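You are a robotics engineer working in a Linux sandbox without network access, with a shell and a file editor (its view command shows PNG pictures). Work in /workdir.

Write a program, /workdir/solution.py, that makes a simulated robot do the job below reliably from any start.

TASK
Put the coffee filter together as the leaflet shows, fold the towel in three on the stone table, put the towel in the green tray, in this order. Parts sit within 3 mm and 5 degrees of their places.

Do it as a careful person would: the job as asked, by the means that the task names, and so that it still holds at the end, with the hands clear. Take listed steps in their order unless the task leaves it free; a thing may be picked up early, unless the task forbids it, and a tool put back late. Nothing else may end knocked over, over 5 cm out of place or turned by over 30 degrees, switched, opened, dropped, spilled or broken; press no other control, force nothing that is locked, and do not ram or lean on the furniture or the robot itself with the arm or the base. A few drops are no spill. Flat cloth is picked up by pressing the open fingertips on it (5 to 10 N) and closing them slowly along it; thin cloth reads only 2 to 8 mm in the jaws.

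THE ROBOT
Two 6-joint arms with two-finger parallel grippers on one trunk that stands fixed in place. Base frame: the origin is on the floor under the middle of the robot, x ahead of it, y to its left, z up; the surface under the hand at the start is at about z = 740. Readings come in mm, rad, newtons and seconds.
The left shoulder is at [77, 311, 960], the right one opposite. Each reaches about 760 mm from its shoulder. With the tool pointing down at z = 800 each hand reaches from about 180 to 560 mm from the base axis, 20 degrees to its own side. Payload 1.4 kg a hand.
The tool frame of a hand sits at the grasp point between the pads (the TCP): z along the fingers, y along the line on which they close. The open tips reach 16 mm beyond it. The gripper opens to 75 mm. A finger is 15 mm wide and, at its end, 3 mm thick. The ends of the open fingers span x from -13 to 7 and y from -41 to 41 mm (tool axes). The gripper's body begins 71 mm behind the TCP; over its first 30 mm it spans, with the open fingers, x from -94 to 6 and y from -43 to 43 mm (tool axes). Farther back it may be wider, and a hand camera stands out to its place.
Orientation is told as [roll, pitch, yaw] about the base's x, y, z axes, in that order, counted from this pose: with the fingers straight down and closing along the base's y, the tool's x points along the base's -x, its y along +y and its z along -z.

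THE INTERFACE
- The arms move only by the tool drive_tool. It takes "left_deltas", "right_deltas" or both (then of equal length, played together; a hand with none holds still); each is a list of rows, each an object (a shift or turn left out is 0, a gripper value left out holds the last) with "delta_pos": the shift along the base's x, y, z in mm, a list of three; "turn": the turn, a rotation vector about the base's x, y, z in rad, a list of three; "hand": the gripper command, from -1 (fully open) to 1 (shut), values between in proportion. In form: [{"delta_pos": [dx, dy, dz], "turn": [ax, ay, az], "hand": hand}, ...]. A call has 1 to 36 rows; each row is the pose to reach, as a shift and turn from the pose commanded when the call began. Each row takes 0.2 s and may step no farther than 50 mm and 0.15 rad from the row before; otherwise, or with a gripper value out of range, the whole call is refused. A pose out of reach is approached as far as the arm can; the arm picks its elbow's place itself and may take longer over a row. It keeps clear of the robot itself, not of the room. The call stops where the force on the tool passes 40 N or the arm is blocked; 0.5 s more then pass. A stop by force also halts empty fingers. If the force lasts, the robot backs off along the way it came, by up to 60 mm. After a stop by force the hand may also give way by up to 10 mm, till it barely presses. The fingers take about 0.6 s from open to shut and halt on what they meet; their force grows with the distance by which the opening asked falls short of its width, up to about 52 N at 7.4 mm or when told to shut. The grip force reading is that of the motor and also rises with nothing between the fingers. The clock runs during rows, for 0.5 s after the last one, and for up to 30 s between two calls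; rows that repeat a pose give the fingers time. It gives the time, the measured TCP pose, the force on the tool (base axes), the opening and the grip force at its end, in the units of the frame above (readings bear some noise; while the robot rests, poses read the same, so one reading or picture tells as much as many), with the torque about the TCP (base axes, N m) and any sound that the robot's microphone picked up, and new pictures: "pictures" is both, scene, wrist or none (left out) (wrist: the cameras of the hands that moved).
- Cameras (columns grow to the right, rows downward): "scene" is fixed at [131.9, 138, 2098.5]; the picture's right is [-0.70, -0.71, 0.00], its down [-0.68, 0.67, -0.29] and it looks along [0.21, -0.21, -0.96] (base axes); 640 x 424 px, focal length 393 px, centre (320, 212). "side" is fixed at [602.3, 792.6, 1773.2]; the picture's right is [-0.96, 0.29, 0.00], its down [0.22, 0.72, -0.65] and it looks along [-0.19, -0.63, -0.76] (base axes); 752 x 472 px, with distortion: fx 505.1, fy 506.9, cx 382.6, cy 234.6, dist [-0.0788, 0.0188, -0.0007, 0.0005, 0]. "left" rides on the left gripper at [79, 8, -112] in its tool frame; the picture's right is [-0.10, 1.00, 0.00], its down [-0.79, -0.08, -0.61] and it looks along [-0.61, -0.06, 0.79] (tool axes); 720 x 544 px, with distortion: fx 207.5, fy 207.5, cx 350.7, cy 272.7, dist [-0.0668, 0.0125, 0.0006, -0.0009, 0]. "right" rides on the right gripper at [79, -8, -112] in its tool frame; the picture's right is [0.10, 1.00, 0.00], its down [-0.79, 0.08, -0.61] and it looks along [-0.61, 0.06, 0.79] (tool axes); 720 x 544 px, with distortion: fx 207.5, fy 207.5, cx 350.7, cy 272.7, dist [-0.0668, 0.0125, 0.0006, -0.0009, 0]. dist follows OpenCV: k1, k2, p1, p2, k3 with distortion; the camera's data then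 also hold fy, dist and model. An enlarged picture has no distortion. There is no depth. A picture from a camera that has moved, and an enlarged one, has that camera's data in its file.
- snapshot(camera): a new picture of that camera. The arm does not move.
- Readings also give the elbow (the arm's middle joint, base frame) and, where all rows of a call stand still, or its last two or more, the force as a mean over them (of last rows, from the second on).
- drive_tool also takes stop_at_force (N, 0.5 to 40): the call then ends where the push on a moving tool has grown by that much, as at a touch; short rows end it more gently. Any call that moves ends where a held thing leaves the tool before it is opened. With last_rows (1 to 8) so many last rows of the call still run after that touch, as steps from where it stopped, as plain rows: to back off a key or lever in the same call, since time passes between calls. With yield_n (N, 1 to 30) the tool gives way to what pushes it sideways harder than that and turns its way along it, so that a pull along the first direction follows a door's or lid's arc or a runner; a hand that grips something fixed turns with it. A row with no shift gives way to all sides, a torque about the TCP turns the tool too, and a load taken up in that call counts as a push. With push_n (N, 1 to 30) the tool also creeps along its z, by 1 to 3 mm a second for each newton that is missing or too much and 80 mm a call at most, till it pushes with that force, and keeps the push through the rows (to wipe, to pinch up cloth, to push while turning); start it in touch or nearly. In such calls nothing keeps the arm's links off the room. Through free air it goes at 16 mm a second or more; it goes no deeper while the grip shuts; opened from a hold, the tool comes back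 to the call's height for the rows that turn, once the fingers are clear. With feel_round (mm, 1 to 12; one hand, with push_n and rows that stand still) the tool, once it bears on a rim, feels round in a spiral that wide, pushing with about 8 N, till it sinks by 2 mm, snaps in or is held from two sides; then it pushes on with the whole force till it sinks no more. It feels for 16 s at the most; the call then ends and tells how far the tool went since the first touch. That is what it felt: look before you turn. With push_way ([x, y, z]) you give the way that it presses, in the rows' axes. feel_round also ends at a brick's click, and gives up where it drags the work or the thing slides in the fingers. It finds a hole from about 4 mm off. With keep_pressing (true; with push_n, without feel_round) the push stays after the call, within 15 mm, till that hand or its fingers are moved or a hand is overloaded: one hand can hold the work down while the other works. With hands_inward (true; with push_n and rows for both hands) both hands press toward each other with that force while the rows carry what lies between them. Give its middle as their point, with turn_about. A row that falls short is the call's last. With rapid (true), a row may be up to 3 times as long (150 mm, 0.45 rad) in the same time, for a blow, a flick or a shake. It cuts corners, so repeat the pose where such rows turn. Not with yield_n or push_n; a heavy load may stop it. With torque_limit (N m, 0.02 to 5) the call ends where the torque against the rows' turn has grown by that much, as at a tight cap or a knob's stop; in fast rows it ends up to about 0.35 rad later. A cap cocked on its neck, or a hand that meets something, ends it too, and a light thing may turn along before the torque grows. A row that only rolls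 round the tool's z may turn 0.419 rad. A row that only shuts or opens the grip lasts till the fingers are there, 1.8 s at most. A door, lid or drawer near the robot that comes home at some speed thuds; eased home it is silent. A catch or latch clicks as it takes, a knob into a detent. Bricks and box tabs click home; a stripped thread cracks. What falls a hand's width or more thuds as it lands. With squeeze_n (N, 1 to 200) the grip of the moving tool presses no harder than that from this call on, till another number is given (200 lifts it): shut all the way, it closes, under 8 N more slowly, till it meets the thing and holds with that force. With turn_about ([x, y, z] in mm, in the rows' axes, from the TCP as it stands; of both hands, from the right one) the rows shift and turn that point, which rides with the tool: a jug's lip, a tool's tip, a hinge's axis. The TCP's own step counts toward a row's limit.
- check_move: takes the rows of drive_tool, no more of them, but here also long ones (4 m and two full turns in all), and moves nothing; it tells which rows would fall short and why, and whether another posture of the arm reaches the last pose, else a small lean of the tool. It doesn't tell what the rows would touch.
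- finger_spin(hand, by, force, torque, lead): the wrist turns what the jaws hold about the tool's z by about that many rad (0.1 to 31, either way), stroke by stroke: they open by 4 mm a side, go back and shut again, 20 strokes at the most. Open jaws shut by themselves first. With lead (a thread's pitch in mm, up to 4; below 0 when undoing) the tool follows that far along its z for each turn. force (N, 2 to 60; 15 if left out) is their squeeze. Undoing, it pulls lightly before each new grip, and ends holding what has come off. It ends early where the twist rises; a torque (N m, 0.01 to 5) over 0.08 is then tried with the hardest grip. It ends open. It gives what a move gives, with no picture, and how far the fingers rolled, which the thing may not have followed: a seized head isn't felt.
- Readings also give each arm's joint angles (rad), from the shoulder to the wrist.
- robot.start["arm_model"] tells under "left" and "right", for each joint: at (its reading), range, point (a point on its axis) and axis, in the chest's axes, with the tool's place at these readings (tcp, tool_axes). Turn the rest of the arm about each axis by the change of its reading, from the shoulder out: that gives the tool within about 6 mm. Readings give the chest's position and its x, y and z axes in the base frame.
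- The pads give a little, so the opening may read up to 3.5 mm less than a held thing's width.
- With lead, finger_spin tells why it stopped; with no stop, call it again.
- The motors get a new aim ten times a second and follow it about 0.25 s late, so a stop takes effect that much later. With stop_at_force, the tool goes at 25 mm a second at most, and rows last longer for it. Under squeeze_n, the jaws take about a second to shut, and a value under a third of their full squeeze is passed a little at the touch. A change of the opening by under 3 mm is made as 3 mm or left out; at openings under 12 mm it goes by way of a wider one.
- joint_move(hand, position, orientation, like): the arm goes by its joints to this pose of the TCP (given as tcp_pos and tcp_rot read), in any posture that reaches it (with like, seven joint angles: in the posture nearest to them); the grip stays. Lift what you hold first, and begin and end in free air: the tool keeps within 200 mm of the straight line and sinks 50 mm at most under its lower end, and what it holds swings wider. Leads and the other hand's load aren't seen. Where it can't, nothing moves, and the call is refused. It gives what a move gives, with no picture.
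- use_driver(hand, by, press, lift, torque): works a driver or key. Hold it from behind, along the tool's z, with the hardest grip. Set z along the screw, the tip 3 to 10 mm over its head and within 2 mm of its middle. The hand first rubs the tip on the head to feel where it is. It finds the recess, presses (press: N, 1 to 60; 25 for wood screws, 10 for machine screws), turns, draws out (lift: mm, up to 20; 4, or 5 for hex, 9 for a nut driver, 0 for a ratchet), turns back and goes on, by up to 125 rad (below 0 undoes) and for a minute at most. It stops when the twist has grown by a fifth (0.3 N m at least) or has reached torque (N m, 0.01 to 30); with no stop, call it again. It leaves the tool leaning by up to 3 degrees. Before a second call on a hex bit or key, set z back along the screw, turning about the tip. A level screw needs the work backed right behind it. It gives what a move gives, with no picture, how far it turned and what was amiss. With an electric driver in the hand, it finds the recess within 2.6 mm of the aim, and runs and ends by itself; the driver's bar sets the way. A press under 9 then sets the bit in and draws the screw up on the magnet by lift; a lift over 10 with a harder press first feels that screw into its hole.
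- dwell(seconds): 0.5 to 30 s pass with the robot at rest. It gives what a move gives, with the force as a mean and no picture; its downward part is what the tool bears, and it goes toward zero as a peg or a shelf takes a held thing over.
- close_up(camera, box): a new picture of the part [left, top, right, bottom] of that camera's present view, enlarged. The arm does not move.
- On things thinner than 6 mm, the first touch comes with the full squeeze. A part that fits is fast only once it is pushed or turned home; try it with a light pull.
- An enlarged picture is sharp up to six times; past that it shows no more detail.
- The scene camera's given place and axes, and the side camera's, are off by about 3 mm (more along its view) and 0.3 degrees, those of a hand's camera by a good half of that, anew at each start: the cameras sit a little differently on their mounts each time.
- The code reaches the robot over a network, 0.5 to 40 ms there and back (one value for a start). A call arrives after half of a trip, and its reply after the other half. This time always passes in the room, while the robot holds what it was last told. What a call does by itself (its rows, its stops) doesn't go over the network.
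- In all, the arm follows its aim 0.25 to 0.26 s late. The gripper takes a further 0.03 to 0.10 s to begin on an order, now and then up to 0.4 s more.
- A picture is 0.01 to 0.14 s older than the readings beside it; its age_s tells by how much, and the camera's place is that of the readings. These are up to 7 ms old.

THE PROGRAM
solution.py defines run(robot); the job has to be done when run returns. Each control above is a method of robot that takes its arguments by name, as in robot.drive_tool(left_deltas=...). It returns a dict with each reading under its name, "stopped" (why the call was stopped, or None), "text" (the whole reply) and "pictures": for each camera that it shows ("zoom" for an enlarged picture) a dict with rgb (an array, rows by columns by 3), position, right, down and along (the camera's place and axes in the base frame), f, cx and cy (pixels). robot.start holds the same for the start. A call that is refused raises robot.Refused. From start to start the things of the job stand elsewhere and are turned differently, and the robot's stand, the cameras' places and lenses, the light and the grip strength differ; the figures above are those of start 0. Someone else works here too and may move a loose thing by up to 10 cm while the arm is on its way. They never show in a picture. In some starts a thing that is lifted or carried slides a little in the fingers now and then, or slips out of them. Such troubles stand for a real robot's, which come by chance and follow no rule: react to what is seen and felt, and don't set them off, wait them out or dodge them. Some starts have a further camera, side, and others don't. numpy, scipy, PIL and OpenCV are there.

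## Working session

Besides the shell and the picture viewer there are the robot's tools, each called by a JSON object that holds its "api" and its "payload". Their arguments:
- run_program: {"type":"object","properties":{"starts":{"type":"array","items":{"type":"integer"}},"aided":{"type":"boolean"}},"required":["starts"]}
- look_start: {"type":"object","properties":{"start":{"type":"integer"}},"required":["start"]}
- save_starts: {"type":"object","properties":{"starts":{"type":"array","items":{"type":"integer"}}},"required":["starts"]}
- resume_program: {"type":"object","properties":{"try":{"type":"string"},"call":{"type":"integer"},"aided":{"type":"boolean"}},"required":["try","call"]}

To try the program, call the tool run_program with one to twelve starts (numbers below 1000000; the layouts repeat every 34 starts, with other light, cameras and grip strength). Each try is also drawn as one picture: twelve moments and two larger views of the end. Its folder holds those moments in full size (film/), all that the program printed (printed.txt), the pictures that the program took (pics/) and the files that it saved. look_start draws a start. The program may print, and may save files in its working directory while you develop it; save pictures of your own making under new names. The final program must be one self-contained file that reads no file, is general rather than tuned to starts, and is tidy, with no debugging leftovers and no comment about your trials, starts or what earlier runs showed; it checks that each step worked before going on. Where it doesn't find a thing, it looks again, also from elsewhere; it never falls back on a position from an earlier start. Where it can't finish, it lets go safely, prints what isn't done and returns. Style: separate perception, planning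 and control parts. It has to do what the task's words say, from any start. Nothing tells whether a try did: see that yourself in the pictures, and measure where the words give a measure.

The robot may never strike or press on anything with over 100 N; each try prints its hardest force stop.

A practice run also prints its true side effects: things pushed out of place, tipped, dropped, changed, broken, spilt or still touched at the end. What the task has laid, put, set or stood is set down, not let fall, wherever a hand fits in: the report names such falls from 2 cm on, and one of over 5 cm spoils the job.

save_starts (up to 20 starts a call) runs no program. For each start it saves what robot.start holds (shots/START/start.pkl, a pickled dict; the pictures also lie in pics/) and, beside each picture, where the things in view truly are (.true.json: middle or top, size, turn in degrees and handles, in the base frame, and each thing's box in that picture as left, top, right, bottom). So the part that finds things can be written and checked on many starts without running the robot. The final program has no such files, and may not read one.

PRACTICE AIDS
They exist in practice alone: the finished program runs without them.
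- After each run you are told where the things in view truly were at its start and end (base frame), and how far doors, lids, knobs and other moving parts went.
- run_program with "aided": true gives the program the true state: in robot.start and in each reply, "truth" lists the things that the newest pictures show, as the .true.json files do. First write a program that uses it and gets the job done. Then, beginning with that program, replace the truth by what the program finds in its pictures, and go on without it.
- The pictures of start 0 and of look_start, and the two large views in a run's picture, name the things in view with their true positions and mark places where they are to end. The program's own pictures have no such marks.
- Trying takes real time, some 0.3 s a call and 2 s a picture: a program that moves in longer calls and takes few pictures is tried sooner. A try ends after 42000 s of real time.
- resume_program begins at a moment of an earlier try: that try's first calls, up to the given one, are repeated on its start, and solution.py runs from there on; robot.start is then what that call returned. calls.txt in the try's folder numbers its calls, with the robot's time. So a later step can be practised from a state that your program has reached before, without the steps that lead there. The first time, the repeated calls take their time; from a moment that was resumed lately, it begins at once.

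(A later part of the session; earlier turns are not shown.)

```bash
cd /workdir/dev; cat > t74.py <<'E'
import glob,re,collections,os
for d in sorted(glob.glob('../runs/04[1-9]_*')+glob.glob('../runs/05*')):
    if not os.path.exists(d+'/log.txt'): continue
    last={}; seq={}; done={}
    for l in open(d+'/log.txt'):
        if l.startswith('PINCH'):
            w=l.split(); seq[w[2]]=[float(l.split('op ')[1].split()[0])]; done[w[2]]=0
        if l.startswith('#'):
            for h,op in re.findall(r'([lr])\[\d+\] \[.*?\] F\[.*?\] op (\S+)',l):
                h={'l':'left','r':'right'}[h]
                if h in seq: seq[h].append(op+('!' if 'stopped' in l else ''))
        if l.startswith('SPREAD') or l.startswith('HANG'):
            H=eval(re.search(r'\{.*\}',l).group())
            for h,(i,dist,op) in H.items():
                if op<1.3 and not done[h]: done[h]=1; print(d[8:],h,l.split()[1],'HELD' if dist<100 else 'empty',*seq[h][:2],'..',*seq[h][2:][-9:])
E
python3 t74.py; grep -h "stopped" ../runs/057_*/log.txt | sed 's/.*\(stopped.*\)/\1/' | sed 's/[0-9]\+/N/g' | cut -c1-160 | sort | uniq -c
```

```text
041_start86 right #402 empty 2.0 2.0 .. 2.0 2.0 14.0 14.0 20.0 20.0 45.0 45.0 0.5
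041_start87 right #263 HELD 0.7 0.6 .. 0.6 0.6 0.6 0.6
041_start87 right #358 empty 7.2 2.4 .. 2.4 2.4 2.5 2.4 2.4 45.2 45.2 45.2 0.7
041_start90 left #249 empty 4.2 3.9 .. 3.9 45.3 45.3 45.3 0.9
041_start90 left #297 empty 2.4 2.4 .. 2.4 2.4 2.4 2.4 2.4 45.0 45.0 45.0 0.6
041_start92 left #386 empty 3.1 2.9 .. 2.9 44.9 44.9 44.9 0.7
041_start92 right #679 empty 2.4 2.2 .. 2.2 2.2 14.2 14.2 20.2 20.2 45.1 45.1 0.7
044_start105 left #298 empty 8.0 3.8 .. 3.8 3.8 4.2 3.8 4.2 45.1 45.1 45.1 0.3
044_start106 left #288 empty 2.7 2.7 .. 2.7 2.7 2.7 2.7 2.7 45.2 45.2 45.2 0.4
044_start107 left #269 HELD 3.6 0.7 ..
044_start107 right #363 empty 2.5 2.4 .. 2.2 2.2 14.1 14.1 22.3 22.3 45.2 45.2 0.8
044_start108 left #373 empty 1.8 1.8 .. 1.8 1.8 1.8 1.8 1.8 45.1 45.1 45.1 0.5
044_start97 left #467 HELD 1.0 1.1 .. 1.1 1.1 1.1 1.1 1.1
044_start97 right #583 empty 2.5 2.5 .. 2.5 2.5 2.5 2.5 2.5 44.9 44.9 44.9 0.3
044_start98 right #376 empty 0.0 44.6 .. 45.0 45.0 0.9
044_start98 right #445 empty 2.5 2.5 .. 2.5 2.5 2.8 2.5 2.5 45.0 45.0 45.0 0.6
044_start98 left #471 empty 4.0 3.7 .. 3.7 3.7 3.7 3.7 3.7 45.3 45.3 45.3 0.3
045_start115 left #752 empty 3.0 2.7 .. 2.7 45.0 45.0 45.0 0.3
049_start138 left #365 empty 3.1 2.7 .. 2.7 2.7 2.7 2.7 2.7 45.2 45.2 45.2 0.3
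049_start139 left #389 empty 2.7 2.7 .. 2.7 2.7 4.0 3.2 2.9 45.0 45.0 45.0 0.4
049_start139 right #482 empty 3.4 3.2 .. 3.2 3.2 45.2 45.2 45.2 0.9
049_start141 left #261 HELD 1.1 0.8 ..
049_start143 right #489 empty 2.1 2.3 .. 2.3 2.3 2.3 2.3 2.3 45.1 45.1 45.1 0.6
052_start165 left #311 empty 0.0 45.1 .. 45.1 45.1 0.3
052_start165 left #576 empty 2.2 2.2 .. 2.0 2.0 2.0 2.0 2.0 44.8 44.8 44.8 0.3
052_start165 left #648 empty 2.0 2.0 .. 2.0 2.0 2.0 2.0 2.0 45.1 45.1 45.1 0.6
052_start165 right #785 empty 3.4 3.1 .. 3.1 3.1 14.3 14.3 22.1 22.1 45.1 45.1 0.6
052_start167 right #368 empty 3.0 3.0 .. 3.0 3.0 3.0 3.0 3.0 45.0 45.0 45.0 0.6
052_start169 left #315 HELD 0.8 0.8 .. 0.8 0.8 0.8 0.8
052_start170 right #459 empty 3.2 2.9 .. 2.9 45.0 45.0 45.0 0.4
052_start40 right #352 empty 0.8 44.9 .. 45.2 45.2 0.4
052_start40 right #408 empty 3.9 3.1 .. 3.1 45.2 45.2 45.2 0.8
052_start40 right #753 empty 3.9 3.9 .. 3.9 3.9 3.9 3.9 3.5 45.2 45.2 45.2 0.4
052_start40 right #901 empty 5.5 5.1 .. 5.1 45.2 45.2 45.2 0.4
052_start40 right #1474 empty 1.6 1.6 .. 1.6 1.6 1.6 0.0! 44.9 44.9 0.4
057_start174 left #305 empty 2.6 2.6 .. 2.6 2.6 2.6 2.6 2.6 44.8 44.8 44.8 1.1
057_start174 left #427 empty 2.6 2.6 .. 2.6 2.6 2.6 2.6 2.6 45.1 45.1 45.1 1.1
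057_start175 right #872 empty 4.9 2.3 .. 2.9 3.4 0.4! 0.4 0.4
057_start182 right #335 HELD 1.0 0.8 .. 0.8 0.8 0.8 0.8 0.8
      3 stopped in row N (left hand): the force on the tool changed by as much as was asked; the commanded pose now lies on the row's line, as far along as the tool got
     11 stopped in row N (left hand): the held thing left the tool; the commanded pose is now the measured one
      2 stopped in row N (right hand): the force on the tool changed by as much as was asked; the commanded pose now lies on the row's line, as far along as the tool go
      5 stopped in row N (right hand): the held thing left the tool; the commanded pose is now the measured one
```

```bash
cd /workdir; ls; wc -l src/*.py; ls runs | tail -15; df -h . | tail -1
```

```text
__pycache__
dev
notes
pics
runs
shots
solution.py
src
src_032
src_039
src_044
src_045
src_046
src_049
src_052
src_057
start0
    23 src/a_head.py
   282 src/b_geometry.py
   172 src/d_room.py
   168 src/dd_parts.py
   264 src/e_towel.py
   145 src/f_plan.py
   174 src/fa_plan_filter.py
   290 src/fb_plan_towel.py
    59 src/fc_plan_tray.py
   286 src/g_control.py
   120 src/h_job.py
   123 src/k_cloth.py
   436 src/l_filter_job.py
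   307 src/m_towel_job.py
    22 src/n_run.py
  2871 total
054_start161
055_start161
056_start161
057_start171
057_start172
057_start173
057_start174
057_start175
057_start176
057_start177
057_start178
057_start179
057_start180
057_start181
057_start182
/dev/vda        252G   20G   62G  25% /
```

```bash
cd /workdir; cat src/k_cloth.py
```

```text
# ======================================================================== control: cloth

class ClothHands:
    """Pinching and carrying cloth."""

    WIDE = 45.0

    def __init__(self, bench):
        self.bench, self.rig, self.arms = bench, bench.rig, bench.rig.arms

    def tip(self, side):
        position, axes = self.arms[side].pose
        return position + axes @ FINGERTIP

    def stance(self, side):
        roll, _, yaw = angles_of(self.arms[side].aim[1])
        return stance(self.tip(side), self.tip(side)[2], yaw, roll)

    def raised(self, side, z):
        """The hand's stance, at this height if that is higher."""
        return at_height(self.stance(side), max(self.tip(side)[2], z))

    def span(self):
        return norm(self.tip("left") - self.tip("right"))

    def tension(self):
        """The pull between the hands, as the swing joints feel it, which have the least friction."""
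        swings = {side: left_of(heading(arm.kinematics.bearing(self.tip(side)))) for side, arm in self.arms.items()}
        shares = np.array([swings[side] @ unit(self.tip(OTHER[side]) - self.tip(side))[:2] for side in SIDES])
        return shares @ [swings[side] @ self.arms[side].force[:2] for side in SIDES] / (shares @ shares)

    def holding(self, sides=SIDES):
        return [side for side in sides if 0.25 < self.arms[side].opening < 28]

    def carry(self, ways, step=40.0, openings=None, best_tilt=0.1, **options):
        """Follow the ways, also after the cloth has slipped; tells whether the hands got to the ends."""
        route = Route(self.bench.room, self.arms, ways, step, best_tilt)
        if route.lack > Route.MARGIN:
            raise Failure("there is no clear way for the hands")
        paths = route.paths(openings)
        for _ in range(4):
            if self.rig.play(paths, **options):
                return True
            if self.rig.stopped or not self.rig.cut_short:
                break
            gaps = sum(np.linalg.norm([p for p, _, _ in path] - self.arms[side].pose[0], axis=1)
                       for side, path in paths.items())
            paths = {side: path[int(gaps.argmin()):] for side, path in paths.items()}
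        return False

    def press(self, widths, shifts, squeeze):
        """Press the fingertips down while the fingers go through these openings."""
        for _ in range(4):
            self.rig.stand(widths, shifts, push_n=7.0, push_way=[0, 0, -1], squeeze_n=squeeze)
            if not self.rig.cut_short:
                break
            widths, shifts = {side: [0.0, 0.0] for side in widths}, None

    def close(self, pinches):
        """Close the fingers slowly along the cloth, and harder where it has not yet folded up between them."""
        self.rig.settle({side: self.arms[side].aim for side in pinches}, 2.0, 1)
        shares = np.r_[np.zeros(8), np.linspace(0, 1, 8)]
        self.press({side: pinch.width * (1 - shares) for side, pinch in pinches.items()},
                   {side: np.outer(np.r_[shares[1:], 1], at(pinch.sweep, 0)) for side, pinch in pinches.items()}, 15.0)
        stiff = [side for side, pinch in pinches.items() if self.arms[side].opening > 8 or pinch.edge.layers > 1]
        if stiff:
            self.press({side: [0.0] * 2 for side in stiff}, None, 32.0)

    def pinch(self, pinches):
        """Make the pinches; gives the hands that then hold cloth."""
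        if not self.carry({side: pinch.way() for side, pinch in pinches.items()}, (45.0, 40.0, 14.0),
                          {side: pinch.width for side, pinch in pinches.items()}):
            self.rig.stand({side: [self.WIDE] for side in pinches})
            return []
        self.close(pinches)
        return self.holding(pinches)

    def open_empty(self):
        """Open the hands that are shut on nothing, or on too little to be felt."""
        sides = [side for side in SIDES if self.arms[side].opening <= 0.25]
        if sides:
            self.rig.stand({side: [self.WIDE] * 2 for side in sides})

    def wipe(self, side, outward, floor, places):
        """Loosen a grip and go through places (outward, height), as far out as there is room."""
        here = self.stance(side)
        space = self.bench.room.finger_space(here[:2] + np.outer(np.arange(12, 58), outward))
        reach = np.argmax(np.r_[space, -1] < 0)
        self.rig.stand({side: [max(self.arms[side].opening + 8, 14.0)] * 2})
        self.carry({side: [stance(here[:2] + min(out, reach) * outward, floor + height, *here[3:])
                           for out, height in places]}, 14.0)

    def smooth_out(self, floor=TABLE_Z):
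        """Let go of the cloth's side edges and unroll them, each while the other hand holds the cloth in place."""
        leftward, stroke = unit((self.tip("left") - self.tip("right"))[:2]), [(4, 7), (38, 7), (45, 38)]
        self.wipe("left", leftward, floor, stroke + [(-8, 42), (-8, 10)])
        self.rig.stand({"left": [None] * 4}, push_n=4.0, push_way=[0, 0, -1], keep_pressing=True)
        self.wipe("right", -leftward, floor, stroke)
        self.let_go(SIDES, 22.0)

    def slide(self, way):
        """Take the tray by its rim with the right hand and slide it along a way; tells whether it came along."""
        arm, width = self.arms["right"], 20.0
        self.carry({"right": [at_height(way[0], z) for z in (TRAVEL_Z, TRAY_RIM_Z + 12)]}, (45.0, 35.0), {"right": width})
        self.rig.settle({"right": arm.aim}, 1.5, 2)
        try:
            if not self.carry({"right": way[:1]}, 10.0, stop_at_force=14.0):
                return False
            self.rig.stand({"right": [0.0] * 2}, squeeze_n=35.0)
            lifted = [at_height(place, place[2] + 2) for place in way]
            return bool(self.holding(["right"]) and self.carry({"right": lifted}, 25.0) and self.holding(["right"]))
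        finally:
            self.let_go(["right"], width)

    def let_go(self, sides, width=WIDE):
        """Open the fingers so far, draw them up and open them wide."""
        self.rig.stand({side: [width] * 2 for side in sides})
        ways = {side: [self.raised(side, z) for z in (self.tip(side)[2] + 25, TRAVEL_Z)] for side in sides}
        self.rig.play(Route(self.bench.room, self.arms, ways, (15.0, 45.0)).paths())
        if width < self.WIDE:
            self.rig.stand({side: [self.WIDE] * 2 for side in sides})
```

```bash
cd /workdir; cat src/m_towel_job.py src/n_run.py
```

```text
# ======================================================================== the job: the towel

class TowelJob:
    """Open the towel, fold it in three and lay it in the tray.

    The towel is opened by going from hold to hold. Hung from one hand, its lowest point is a corner;
    laid from two corners, it shows the others; laid from the corners of a short edge, it lies flat.
    """

    PATIENCE = 4500.0

    def __init__(self, bench):
        self.bench, self.rig = bench, bench.rig
        self.hands = ClothHands(bench)
        self.planner = TowelPlanner(bench.room, self.rig)
        self.span, self.ages = NARROW, dict.fromkeys(SIDES, 0)
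        self.by_hem, self.folded, self.refusals = False, False, 0
        self.home, self.errand = bench.slab("tray"), None
        self.tray_steps = self.thin_grips = self.wedged_grips = 0

    def run(self):
        troubles = 0
        while self.rig.time < self.PATIENCE:
            self.hands.open_empty()
            held = self.hands.holding()
            try:
                if (self.from_table, self.from_one_hand, self.from_both_hands)[len(held)]():
                    return
            except Failure:
                self.put_down()
                troubles += 1
                if troubles > 12:
                    raise
        self.put_down()
        raise Failure("the towel does not come to lie right")

    # ---- looking

    def off_limits(self, xy):
        room = self.bench.room
        return (room.table.distance(xy) > 40) | (room.board.distance(xy) < 4)

    def look(self, camera, middle, half):
        """The cloth round a place, in an enlarged picture."""
        view = self.rig.close_up(camera, at(middle + half * heading(np.arange(16) * np.pi / 8), TABLE_Z))
        arms = [arm for side, arm in self.rig.arms.items() if side != camera]
        return Cloth(view, middle, half, self.bench.table_colours[camera], self.off_limits,
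                     lambda xy: behind_arms(arms, view.position, xy))

    def overviews(self):
        """Pictures of the table: from the scene camera with the hands parked, then from each hand."""
        self.bench.park()
        view = self.rig.picture("scene")
        if self.bench.find_again(view) and not self.errand:
            self.planner = TowelPlanner(self.bench.room, self.rig)
        self.planner.room = self.bench.room
        yield "scene", view
        for side in SIDES:
            self.go(self.planner.lookouts(side, self.planner.lane.point(-THIRD, 0)), 45.0, best_tilt=0.35)
            yield side, self.rig.picture(side)
            self.bench.park([side])

    def survey(self):
        """The whole towel, wherever it lies."""
        for camera, view in self.overviews():
            place = find_towel(view, self.bench.table.middle, self.bench.table_colours[camera], self.off_limits)
            cloth = place and self.look(camera, place[0], max(place[1], 110) + 65)
            if cloth and cloth.tips:
                return self.look_again(cloth) if camera == "scene" and not cloth.is_whole() else cloth
        raise Failure("the towel is not to be seen")

    def look_again(self, cloth):
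        """A fuller view of a towel that an arm or a shelf hides in part from the scene camera."""
        side, middle = min(SIDES, key=lambda side: norm(self.hands.tip(side)[:2] - cloth.middle)), cloth.middle
        self.go(self.planner.asides(side), best_tilt=0.35)
        views = [cloth, self.look("scene", middle, 260.0)]
        if self.folded and not views[-1].is_whole():
            self.go(self.planner.lookouts(side, middle), 45.0, openings={side: FULL_OPENING}, best_tilt=0.35)
            views.append(self.look(side, middle, 230.0))
        self.bench.park()
        return max(views[::-1], key=lambda view: view.area * bool(view.tips))

    def accepts(self, flaw):
        """Whether a flaw of so many mm will do. Each refusal makes the next verdict a little milder."""
        good = flaw < 14 + 6 * self.refusals
        self.refusals += not good
        return good

    def is_neat(self, cloth):
        """Whether the folded towel will do. A fresh fold must leave a margin for its way into the tray."""
        flaw = cloth.fold_flaw()
        return flaw < 32 and (self.tray_steps > 0 or self.accepts(flaw - 6))

    # ---- handling

    def go(self, choices, step=40.0, **options):
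        """Follow the first of these ways that is clear."""
        self.hands.carry(self.planner.first_fit(choices, step), step, **options)

    def take(self, pinches):
        """Pinch, trying a hand that misses once more; lets go of all if one stays empty."""
        held = self.hands.pinch(pinches)
        missed = {side: pinch.deeper() for side, pinch in pinches.items() if side not in held}
        if missed:
            self.hands.let_go(missed)
            held += self.hands.pinch(missed)
        for side, pinch in pinches.items():
            self.ages[side] = 0
            if side not in held:
                self.planner.missed.append(pinch.edge.point)
        if len(held) < len(pinches):
            self.hands.let_go(pinches)
        self.span, self.by_hem = NARROW, False
        return len(held) == len(pinches)

    def both_hold(self):
        return len(self.hands.holding()) == 2

    def put_down(self):
        """Lower what the hands still hold to the table and let go."""
        sides = self.hands.holding()
        if sides:
            middle = np.mean([self.hands.tip(side)[:2] for side in sides], axis=0)
            ways = ({side: [self.hands.stance(side) * [1, 1, 0, 1, 1]
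                            + stance(share * (self.planner.lane.point(-130, 0) - middle), TABLE_Z + height, 0)]
                     for side in sides} for height in (25, 70, 140) for share in (1.0, 0.6, 0.3, 0.0))
            way = next((way for way in ways if self.planner.fits(way, 40.0)), None)
            if way:
                self.hands.carry(way)
            self.hands.let_go(sides)

    def lift(self):
        """Lift the towel with both hands till it hangs; tells whether both still hold it."""
        stances = {side: self.hands.stance(side) for side in SIDES}
        self.go(self.planner.gathers(stances, TABLE_Z + hang_depth(self.span) + 25, max(self.span - 20, NARROW)))
        return self.both_hold()

    def stretch(self, step, most):
        """Draw the hanging towel taut; tells whether both hands still hold it."""
        planner, hands = self.planner, self.hands
        along, aside = planner.lane.local(hands.tip("left") / 2 + hands.tip("right") / 2)
        for span in np.arange(self.span, most, step):
            way = planner.abreast([(along, aside, TABLE_Z + hang_depth(self.span) + 25, span)])
            if not self.both_hold() or not planner.fits(way):
                break
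            hands.carry(way)
            if hands.tension() > 3.2:
                break
        self.span = max(hands.span() - 5, NARROW)
        return self.both_hold()

    def lay(self):
        spans = np.arange(self.span - 18 * (self.span > SHORT_SPAN), NARROW - 1, -50)[:3]
        self.go(itertools.chain(*map(self.planner.lays, spans)))
        self.ages = {side: 0 if self.span > TOWEL_LENGTH + 10 else age + 1 for side, age in self.ages.items()}
        return self.both_hold()

    def turn_back(self):
        """Turn the end that hangs from the hands back on to the towel and let go."""
        lane, hands = self.planner.lane, self.hands
        end = -THIRD - Pinch.INSET - 12
        hands.carry({side: [stance(lane.point(along, lane.local(hands.tip(side))[1]), TABLE_Z + height, lane.angle)
                            for along, height in ((end - 65, 85), (end - 35, 42), (end, 12))] for side in SIDES}, 30.0)
        hands.smooth_out()

    def fold(self):
        """Lay the towel away from the robot and, if its near edge lies well, fold it; tells whether it has."""
        planner, hands = self.planner, self.hands
        self.go(planner.forward_lays(self.span), best_tilt=0.5)
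        hem = self.both_hold() and planner.hem(self.look("scene", planner.lane.point(-130, 0), 240.0), -1)
        if hem and self.accepts(hem.flaw):
            hands.carry(planner.zigzag(hem, self.span), (40.0, 25.0, 25.0, 25.0, 20.0), best_tilt=0.5)
            self.folded = self.both_hold()
            self.tray_steps = self.thin_grips = self.wedged_grips = 0
            hands.smooth_out()
        return self.folded

    # ---- the next step, by how the towel is held

    def from_table(self):
        """Go on with the towel as it lies; tells whether the job is done."""
        cloth, planner = self.survey(), self.planner
        in_tray = planner.room.tray.distance(cloth.points).max() < 8
        self.folded = self.folded and (in_tray or self.tray_steps < 7 and self.is_neat(cloth))
        if self.folded and not in_tray:
            return self.into_tray(cloth)
        if self.errand and not lies_at(planner.room.tray, self.errand.home, 15):
            if not self.slide_tray(self.errand.home):
                raise Failure("the hand has no room to slide the tray back")
            return False
        self.folded = self.folded and self.is_neat(cloth)
        if self.folded:
            return True
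        if self.errand:
            self.errand, self.planner = None, TowelPlanner(self.bench.room, self.rig)
        hem = planner.hem(cloth, 1)
        pinches = planner.side_pinches(hem.corners, hem.frame.angle) if hem else {}
        if len(pinches) == 2:
            if self.take(pinches):
                self.span, self.by_hem = max(self.hands.span() - 4, NARROW), self.accepts(hem.flaw)
        elif self.take(pinches or dict([planner.first_pinch(cloth)])) and pinches:
            self.go([planner.hem_pull(*pinches.popitem())], 20.0)
            self.hands.let_go(self.hands.holding())
        return False

    def from_one_hand(self):
        """Let the towel hang, lay its lower end out and take that with the other hand."""
        planner, hands = self.planner, self.hands
        side, = hands.holding()
        other = OTHER[side]
        self.bench.park([other])
        first, last = planner.tail_line(side)
        hands.carry({side: [hands.raised(side, TABLE_Z + 160)] + planner.through(side, [(first, CORNER_HANG_Z)])[side]})
        if not hands.holding([side]):
            return
        self.rig.stand({other: [0.0]})
        view = self.rig.close_up(other, around(hands.tip(side) - [0, 0, 300], 190))
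        length = float(np.clip(hang_length(view, hands.tip(side), self.bench.table_colours[other]) - 20, 200, 430))
        keep = length > 340
        hands.carry(planner.through(side, [(first, TABLE_Z + length + 25),
                                           (first + 0.3 * (last - first), TABLE_Z + length - 35),
                                           (last, TABLE_Z + max(length - 235, 30))] + [(last, TABLE_Z + 30)] * (not keep)))
        if not keep:
            hands.let_go([side])
            self.bench.park([side])
        spot = first + 0.25 * (last - first)
        self.go(planner.lookouts(other, spot), 45.0, openings={other: FULL_OPENING}, best_tilt=0.35)
        cloth = self.look(other, spot, 180.0)
        pinch = cloth.tips and planner.pinch_at(other, cloth.tip(unit(first - last)), hands.stance(side) if keep else None)
        if pinch:
            self.take({other: pinch})
            self.span = length - 60 if keep else NARROW
        elif keep:
            self.bench.park([other])
            hands.carry(planner.through(side, [(last, TABLE_Z + 30)]))
            hands.let_go([side])

    def from_both_hands(self):
        """Fold the towel if it hangs by a whole hem. Otherwise lay it out, for a better hold."""
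        by_hem, self.by_hem = self.by_hem, False
        if not self.lift() or not (self.stretch(14.0, TOWEL_WIDTH) if by_hem else self.stretch(24.0, 460.0)):
            return
        if by_hem and (self.fold() or not self.both_hold() or not self.lift()):
            return
        if self.lay():
            cloth = self.look("scene", self.planner.lane.point(-90, 0), 260.0)
            if self.span < SHORT_SPAN and self.planner.hem(cloth, 1):
                self.turn_back()
            elif self.span < SHORT_SPAN and not by_hem and cloth.breadth_toward(self.planner.lane.along) > 240:
                self.by_hem = True
            else:
                self.change_hold(cloth)

    def change_hold(self, cloth):
        """Let go with one hand and take a corner that lies free with it."""
        planner, hands = self.planner, self.hands
        self.go(planner.leans({side: hands.stance(side) for side in SIDES}))
        side, pinch = (planner.next_pinch(cloth, {side: hands.stance(side) for side in SIDES}, self.ages)
                       or (max(SIDES, key=self.ages.get), None))
        hands.let_go([side])
        corner = pinch and self.look(side, pinch.edge.point, 170.0).corner_near(pinch.edge.point)
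        pinch = corner and planner.pinch_at(side, corner, hands.stance(OTHER[side]))
        if pinch:
            self.take({side: pinch})

    def slide_tray(self, goal):
        """Slide the tray to a place, or look for it if it stays behind; tells whether there is a way to that place."""
        way = self.errand.way(self.planner, goal)
        if way and self.hands.slide(way):
            self.bench.slabs["tray"] = np.r_[goal.middle, goal.angle]
        elif way:
            self.bench.find_again(self.rig.picture("right"))
        return way is not None

    def into_tray(self, cloth):
        """Bring the tray up behind the folded towel or, once it is there, draw the towel in."""
        planner = self.planner
        tray, packet = planner.room.tray, planner.packet(cloth)
        if not self.errand:
            self.home = self.home if lies_at(tray, self.home, 25) else tray
            self.errand = TrayErrand(self.home, packet)
        self.tray_steps += 1
        dock = self.errand.dock(packet, planner.room)
        if not lies_at(tray, dock, 22) and tray.distance(packet.middle) > 0:
            self.folded = planner.room.tray_space(dock.outline()).min() > 0 and self.slide_tray(dock)
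            return
        pinches, ways = planner.draw_in(packet, planner.grip_inset(cloth, packet) + 12 * min(self.thin_grips, 2),
                                        6 * (self.wedged_grips % 2))
        if len(pinches) < 2:
            self.folded = False
        elif self.take(pinches):
            self.draw(ways)

    def draw(self, ways):
        """Lift the folded towel's corners and, if each grip has closed on all the layers, draw it along the ways."""
        hands = self.hands
        hands.carry({side: way[:1] for side, way in ways.items()}, 12.0)
        openings = [arm.opening for arm in hands.arms.values()]
        thin, wedged = min(openings) < 2.35, max(openings) > 8
        if (thin or wedged) and self.thin_grips + self.wedged_grips < 3:
            self.thin_grips, self.wedged_grips = self.thin_grips + thin, self.wedged_grips + wedged
            hands.carry({side: [at_height(way[0], TABLE_Z + 14)] for side, way in ways.items()}, 12.0)
        else:
            hands.carry({side: way[1:] for side, way in ways.items()}, 20.0)
        hands.smooth_out(TRAY_FLOOR_Z + 2)


# ======================================================================== the whole job

def run(robot):
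    bench = Bench(Rig(robot))
    to_do = ["put the coffee filter together", "fold the towel and put it in the tray"]
    try:
        bench.calibrate()
        coffee_filter = FilterJob(bench)
        coffee_filter.run()
        to_do.pop(0)
        TowelJob(bench).run()
        to_do = ["keep the coffee filter together"]
        coffee_filter.confirm()
        to_do = []
    except Failure as failure:
        print(f"Not done: {'; '.join(to_do)}. Reason: {failure}.")
    try:
        bench.park()
    except Failure as failure:
        print(f"The hands could not be drawn back: {failure}.")
```

```bash
cd /workdir; cat src/fb_plan_towel.py
```

```text
# ======================================================================== planning: the towel

THIRD = TOWEL_LENGTH / 3
CORNER_HANG_Z, HEM_HANG_Z = TABLE_Z + 470, TABLE_Z + TOWEL_LENGTH + 5
NEAR, NARROW, SHORT_SPAN = -2 * THIRD, 195.0, TOWEL_WIDTH + 25
OTHER = {"left": "right", "right": "left"}


def hang_depth(span):
    """How far the towel hangs from two corners held this far apart."""
    return TOWEL_LENGTH if span < SHORT_SPAN else TOWEL_LENGTH * TOWEL_WIDTH / (span + 45)


class Pinch:
    """A pinch at the towel's outline.

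    The inner finger lands on the cloth and stays there; the outer one lands beside the cloth, a little
    lower, and sweeps the edge up against it. A narrow tip is taken between both fingers.
    """

    GAP, BITE, INSET = 8.0, 28.0, 16.0

    def __init__(self, edge, yaw):
        self.edge, self.yaw = edge, yaw
        jaws = left_of(heading(yaw))
        if abs(edge.outward @ jaws) < 0.6:
            self.width, self.roll, self.sweep, self.xy = 62.0, 0.0, np.zeros(2), edge.point - 28 * edge.outward
        else:
            outer, thick = np.sign(edge.outward @ jaws), edge.layers > 1
            bite = self.BITE if edge.flat else 42.0 if thick else 40.0
            self.width, self.roll = self.GAP + bite, -outer * (0.22 if thick else 0.06)
            self.sweep = -outer * jaws * self.width / 2 * (edge.flat or thick)
            self.xy = edge.point - outer * jaws * (bite - self.GAP) / 2
            if edge.flat:
                self.xy = self.xy - edge.body * (STRIPE_INSET - self.INSET)

    def shifted(self, way):
        other = copy.copy(self)
        other.xy = self.xy + way
        return other

    def deeper(self):
        """The pinch for another try, farther into the cloth."""
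        return self.shifted(-(6 if self.edge.flat else 12) * self.edge.outward)

    def at(self, z):
        return stance(self.xy, z, self.yaw, self.roll)

    def way(self):
        return [self.at(z) for z in (TRAVEL_Z, TABLE_Z + 45, TABLE_Z + 8)]


class TowelPlanner:
    """Chooses where to take the towel, and its ways over the lane between the tray and the board."""

    def __init__(self, room, rig):
        self.room, self.rig, self.arms = room, rig, rig.arms
        self.missed = []
        self.lane = self.find_lane()

    def fits(self, ways, step=np.inf, gap=-np.inf):
        route = Route(self.room, self.arms, ways, step)
        return route.lack <= 0 and route.arm_gap > gap and (
            step == np.inf or route.arm_gap > 100 or self.rig.is_clear(route.paths()))

    def abreast(self, places, lane=None):
        """Ways of both hands side by side through places (along, aside, z, span)."""
        lane = lane or self.lane
        return {side: [stance(lane.point(along, aside + arm.sign * span / 2), z, lane.angle)
                       for along, aside, z, span in places] for side, arm in self.arms.items()}

    def through(self, side, places):
        """A way of one hand through places (xy, z), facing away from its shoulder."""
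        return {side: [stance(xy, z, self.arms[side].kinematics.bearing(xy)) for xy, z in places]}

    def first_fit(self, choices, step=np.inf):
        ways = next((ways for ways in choices if self.fits(ways, step)), None)
        if ways is None:
            raise Failure("the hands have no room to lay the towel")
        return ways

    def find_lane(self):
        """The roomiest strip for the towel; its middle is where the far edge is to lie."""
        table, lanes = self.room.table, []
        along = np.arange(-2 * THIRD - 20, 21, 20.0)
        for far, aside, turn in itertools.product(range(45, 130, 20), range(-150, 151, 10), (0, -0.08, 0.08)):
            lane = Rect(table.point(far, aside), table.angle + turn, 0, 0)
            points = lane.point(along, 0 * along)
            lane.width = 2 * min(self.room.tray.distance(points).min() + 12, self.room.board.distance(points).min() - 12)
            if lane.width > TOWEL_WIDTH + 20:
                drawback = 0.25 * abs(lane.middle[1]) + 200 * abs(turn) + 0.3 * abs(far - 85)
                lanes.append((min(lane.width, 400) - drawback - max(lane.middle[0] - 575, 0), lane))
        span = NARROW
        places = (45, 0, HEM_HANG_Z, span), (10, 0, TABLE_Z, span + 40), (-2 * THIRD, 0, TABLE_Z, span)
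        for _, lane in sorted(lanes, key=by_worth, reverse=True)[:150]:
            if self.fits(self.abreast(places, lane)):
                return lane
        raise Failure("there is no free place on the table that both hands reach")

    def pinches(self, side, edge, exact=False):
        """The pinches that this hand can make at an edge, the best first."""
        arm, found = self.arms[side], []
        bearing = arm.kinematics.bearing(edge.point)
        slants = {0: 0.0} if exact or edge.flat else {0: 0.0, 0.5: 0.5, -0.5: 0.5}
        if edge.flat and not exact:
            slants[0.5 * np.sign(edge.outward @ left_of(edge.body))] = 0.4
        if edge.breadth < 36 and not edge.flat:
            slants = {np.pi / 2: 0.0, np.pi / 2 + 0.4: 0.3, np.pi / 2 - 0.4: 0.3, 0: 0.6}
        for slant, flip in itertools.product(slants, (0, np.pi)):
            pinch = Pinch(edge, bearing + wrap(angle_of(edge.outward) - np.pi / 2 + slant + flip - bearing))
            fingers = pinch.xy + np.outer([-1, 1], left_of(heading(pinch.yaw))) * (pinch.width / 2 + 5)
            astride = np.ptp(np.sign(self.room.tray.distance(fingers))) > 0
            if abs(pinch.yaw - bearing) < 2.0 and self.room.finger_space(fingers).min() > 5 and not astride:
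                route = Route(self.room, self.arms, {side: [pinch.at(TABLE_Z)]}, np.inf)
                if route.lack <= 0:
                    tilt = route.tilts[side][-1]
                    skid = 22 * max(tilt - 0.15, 0) * heading(pinch.yaw)
                    found.append((tilt + slants[slant] + 0.2 * abs(pinch.yaw - bearing), pinch.shifted(-skid)))
        return [pinch for _, pinch in sorted(found, key=by_worth)]

    def pinch_at(self, side, edge, other=None):
        """The best pinch at an edge, or None. With the other hand's stance, one from which both can lift."""
        for pinch in self.pinches(side, edge):
            if self.fits({side: pinch.way()}, 60.0, 30.0) and (other is None or any(
                    map(self.fits, self.gathers({side: pinch.at(TABLE_Z), OTHER[side]: other}, HEM_HANG_Z, 215)))):
                return pinch
        return None

    def first_pinch(self, cloth):
        """The hand and the pinch most likely to take the towel by one corner alone."""
        def worth(choice):
            side, edge = choice
            striped = any(norm(corner.point - edge.point) < 40 for corner in cloth.corners)
            far = norm(edge.point - self.arms[side].kinematics.base)
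            return (edge.flat + 0.4 * striped - edge.breadth / 40 + norm(edge.point - cloth.middle) / 150
                    - max(far - 520, 0) / 200 + 0.2 * (side == "left")
                    - sum(norm(edge.point - point) < 30 for point in self.missed))

        for side, edge in sorted(itertools.product(SIDES, cloth.tips), key=worth, reverse=True):
            pinch = self.pinch_at(side, edge)
            if pinch:
                return side, pinch
        raise Failure("no hand can take the towel where it lies")

    def hem(self, cloth, sense):
        """A short edge that shows whole and points away from the robot (sense 1) or toward it (-1), or None."""
        return next((hem for hem in cloth.hems
                     if sense * hem.frame.along @ self.lane.along > 0.8 and hem.overhang < 40), None)

    def side_pinches(self, edges, yaw):
        """The pinches that can be made together at the towel's left and right edges, with both hands facing one way."""
        pinches = {side: pinch for side, edge in edges.items() for pinch in self.pinches(side, edge, True)
                   if abs(wrap(pinch.yaw - yaw)) < 0.1}
        ways = {side: pinch.way() + [pinch.shifted(pinch.sweep).at(TABLE_Z)] for side, pinch in pinches.items()}
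        return pinches if ways and self.fits(ways, 60.0) else {}

    def hem_pull(self, side, pinch):
        """The way on which one hand draws a hem by its corner to its place in the lane."""
        goal = self.lane.point(-20, self.arms[side].sign * (TOWEL_WIDTH / 2 - Pinch.BITE))
        return {side: [stance(goal, TABLE_Z + 14, self.lane.angle)]}

    def gathers(self, stances, z, span):
        """Ways from these stances up and round till the hands stand abreast; they differ in when the hands turn."""
        left, right = (stances[side] for side in SIDES)
        middle, apart = (left + right)[:2] / 2, (left - right)[:2]
        turn = wrap(self.lane.angle + np.pi / 2 - angle_of(apart))
        level = max(left[2], right[2], TABLE_Z + 170)
        shares = (0.0, 0.2, 0.4, 0.6, 0.8, 1.0)
        for aside, *timing in itertools.product((0, -40, 40), *[(1.0, 0.3, 3.0)] * 2):
            ways = {}
            for (side, start), power in zip(stances.items(), timing):
                spread = self.arms[side].sign * unit(apart) * np.clip(NARROW - norm(apart), 0, 30) / 2
                ways[side] = [np.r_[start[:2] + spread, max(start[2], TABLE_Z + 70), start[3:]]]
                for u in shares:
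                    width = max(norm(apart) + u * u * (span - norm(apart)), min(norm(apart) + 30 + 150 * u, NARROW))
                    half = heading(angle_of(apart) + u * turn) * width / 2
                    xy = middle + u * (self.lane.point(-90, aside) - middle) + self.arms[side].sign * half
                    yaw = start[3] + u ** power * (self.lane.angle - start[3])
                    ways[side].append(stance(xy, level + u * (z - level), yaw, (1 - u) * start[4]))
            yield ways

    def lays(self, span):
        """Ways that lay the towel toward the robot from two holds this far apart."""
        depth = hang_depth(span)
        nears = NEAR + np.arange(-25 * (span < SHORT_SPAN), 61, 28)
        for near, low, aside, far in itertools.product(nears, (40, 100),
                                                       (0, -30, 30, -60, -90, -120), (130, 90, 45, 0)):
            yield self.abreast([(far, aside, TABLE_Z + depth + 20, span),
                                (near, aside, TABLE_Z + max(depth - 270, low), span)])

    def forward_lays(self, span):
        """Ways that lay the towel away from the robot, hanging by a short edge."""
        for length, near in itertools.product((360, 330, 300), range(-300, -149, 20)):
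            yield self.abreast([(near, 0, HEM_HANG_Z + 15, span), (near + length, 0, TABLE_Z + 110, span)])

    @staticmethod
    def zigzag(hem, span):
        """The ways that fold the towel back to its near hem and forward again, a third each time."""
        frame = Rect(hem.frame.middle, hem.frame.angle + np.pi, 0, 0)
        places = (THIRD + 10, 228), (-5, 105), (35, 85), (80, 42), (THIRD - Pinch.INSET, 12)
        return {side: [stance(frame.point(along, sign * span / 2), TABLE_Z + height, wrap(frame.angle))
                       for along, height in places] for side, sign in zip(SIDES, (1, -1))}

    def leans(self, stances):
        """Ways in which the hands keep their holds but lean and turn outward, to leave room between them."""
        for leans in itertools.product((0.45, 0.25, 0.0), (-0.45, -0.25, 0.0)):
            yield {side: [np.r_[stances[side][:3], self.lane.angle + lean, -lean]] for side, lean in zip(SIDES, leans)}

    def lookouts(self, side, xy):
        """Places from which a free hand sees the table round a point."""
        arm = self.arms[side]
        for aside, back in ((40, 0), (80, 20), (120, 50), (160, 90), (200, 130)):
            spot = xy + arm.sign * aside * self.lane.across - back * heading(arm.kinematics.bearing(xy))
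            yield self.through(side, [(spot, TRAVEL_Z)])

    def asides(self, side):
        """Places over the robot's stand where a hand is swung outward, farther out of the scene camera's view."""
        arm = self.arms[side]
        return (self.through(side, [(arm.kinematics.base + 135 * heading(arm.sign * swing), TABLE_Z + 280)])
                for swing in (1.4, 1.1, 0.8, 0.25))

    def tail_line(self, side):
        """Where one hand can let the towel hang, and where to it then draws it, away from the other hand."""
        arm, lines = self.arms[side], []
        for along, aside, angle in itertools.product(range(-160, 41, 40), range(-150, 61, 30), np.arange(1.4, 3, 0.25)):
            first = self.lane.point(along, arm.sign * aside)
            last = first + 285 * heading(self.lane.angle + arm.sign * angle)
            points = np.linspace(first, last, 7)
            space = min(self.room.floor_space(points[:5]).min() + 20, self.room.post_space(points).min() - 50,
                        -self.room.table.distance(last) - 10)
            reach = max(norm(first - self.arms[OTHER[side]].kinematics.base), norm(first - arm.kinematics.base) - 90)
            lines.append((2 * min(space, 100) - max(reach - 470, 0) - 20 * abs(angle - 2.1), first, last))
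        for _, first, last in sorted(lines, key=by_worth, reverse=True)[:80]:
            if self.fits(self.through(side, [(first, CORNER_HANG_Z), (last, TABLE_Z + 250), (last, TABLE_Z + 30)])):
                return first, last
        raise Failure("there is no room to draw the towel out")

    def next_pinch(self, cloth, stances, ages):
        """With the towel laid out from both hands: the hand that is to take a new corner and its pinch, or None.

        Best is a corner of the upper layer that shares a short edge with the one in the other hand.
        A hold that has come to nothing several times may be on several layers, and is given up.
        """
        def worth(choice):
            side, edge = choice
            way = stances[OTHER[side]][:2] - edge.point
            partners = unit(way) @ edge.outward < -0.85 and abs(norm(way) - TOWEL_WIDTH + 50) < 70
            return partners + edge.corner + 2 * uncovered[edge] + 0.1 * ages[side] + norm(way) / 800

        uncovered = {edge: cloth.uncovered(edge) for edge in cloth.corners
                     if min(norm(edge.point - hold[:2]) for hold in stances.values()) > 100}
        sides = [side for side in SIDES if ages[OTHER[side]] < max(3, ages[side] + 1)]
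        for side, edge in sorted(itertools.product(sides, uncovered), key=worth, reverse=True):
            pinch = self.pinch_at(side, edge, stances[OTHER[side]])
            if pinch:
                return side, pinch
        return None

    def packet(self, cloth):
        """The rectangle of the folded towel, with its length pointing left and its width toward the robot."""
        box = cloth.box()
        return Rect(box.middle, self.lane.angle + np.pi / 2 + wrap(box.angle - self.lane.angle - np.pi / 2, np.pi),
                    box.length, box.width)

    @staticmethod
    def grip_inset(cloth, packet):
        """How far in from the far side of the folded towel the fingers cover both the lower fold and the upper hem."""
        stripe = max(cloth.stripes, key=lambda stripe: stripe.length)
        hem = packet.width / 2 + packet.local(stripe.middle)[1] - STRIPE_INSET
        fold = 0 if hem > 6 else max(1.2 * (packet.width - THIRD - 2), 0)
        return max(fold + 15, hem + 9)

    def draw_in(self, packet, inset, inward):
        """The pinches at the far corners of the folded towel, and the ways that draw it over the rim into the tray.

        The bottom layer hangs on the fold that is held, and nothing leaves the ground by more than the rim needs.
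        """
        tray = self.room.tray
        tray = Rect(tray.middle, packet.angle + wrap(tray.angle - packet.angle, np.pi), *TRAY_SIZE)
        edges = {side: Edge(packet.point(arm.sign * (packet.length / 2 - inward), inset - packet.width / 2),
                            arm.sign * packet.along, layers=3) for side, arm in self.arms.items()}
        pinches, ways = self.side_pinches(edges, packet.angle - np.pi / 2), {}
        for side, pinch in pinches.items():
            first = pinch.xy + pinch.sweep + 8 * edges[side].outward
            last = tray.point(packet.local(first)[0], packet.local(edges[side].point)[1] - 4)
            ways[side] = [stance(first + share * (last - first), TABLE_Z + height, pinch.yaw, (1 - share) * pinch.roll)
                          for share, height in ((0.04, 40), (0.25, 54), (0.75, 48), (1.0, 16))]
        return pinches, ways
```

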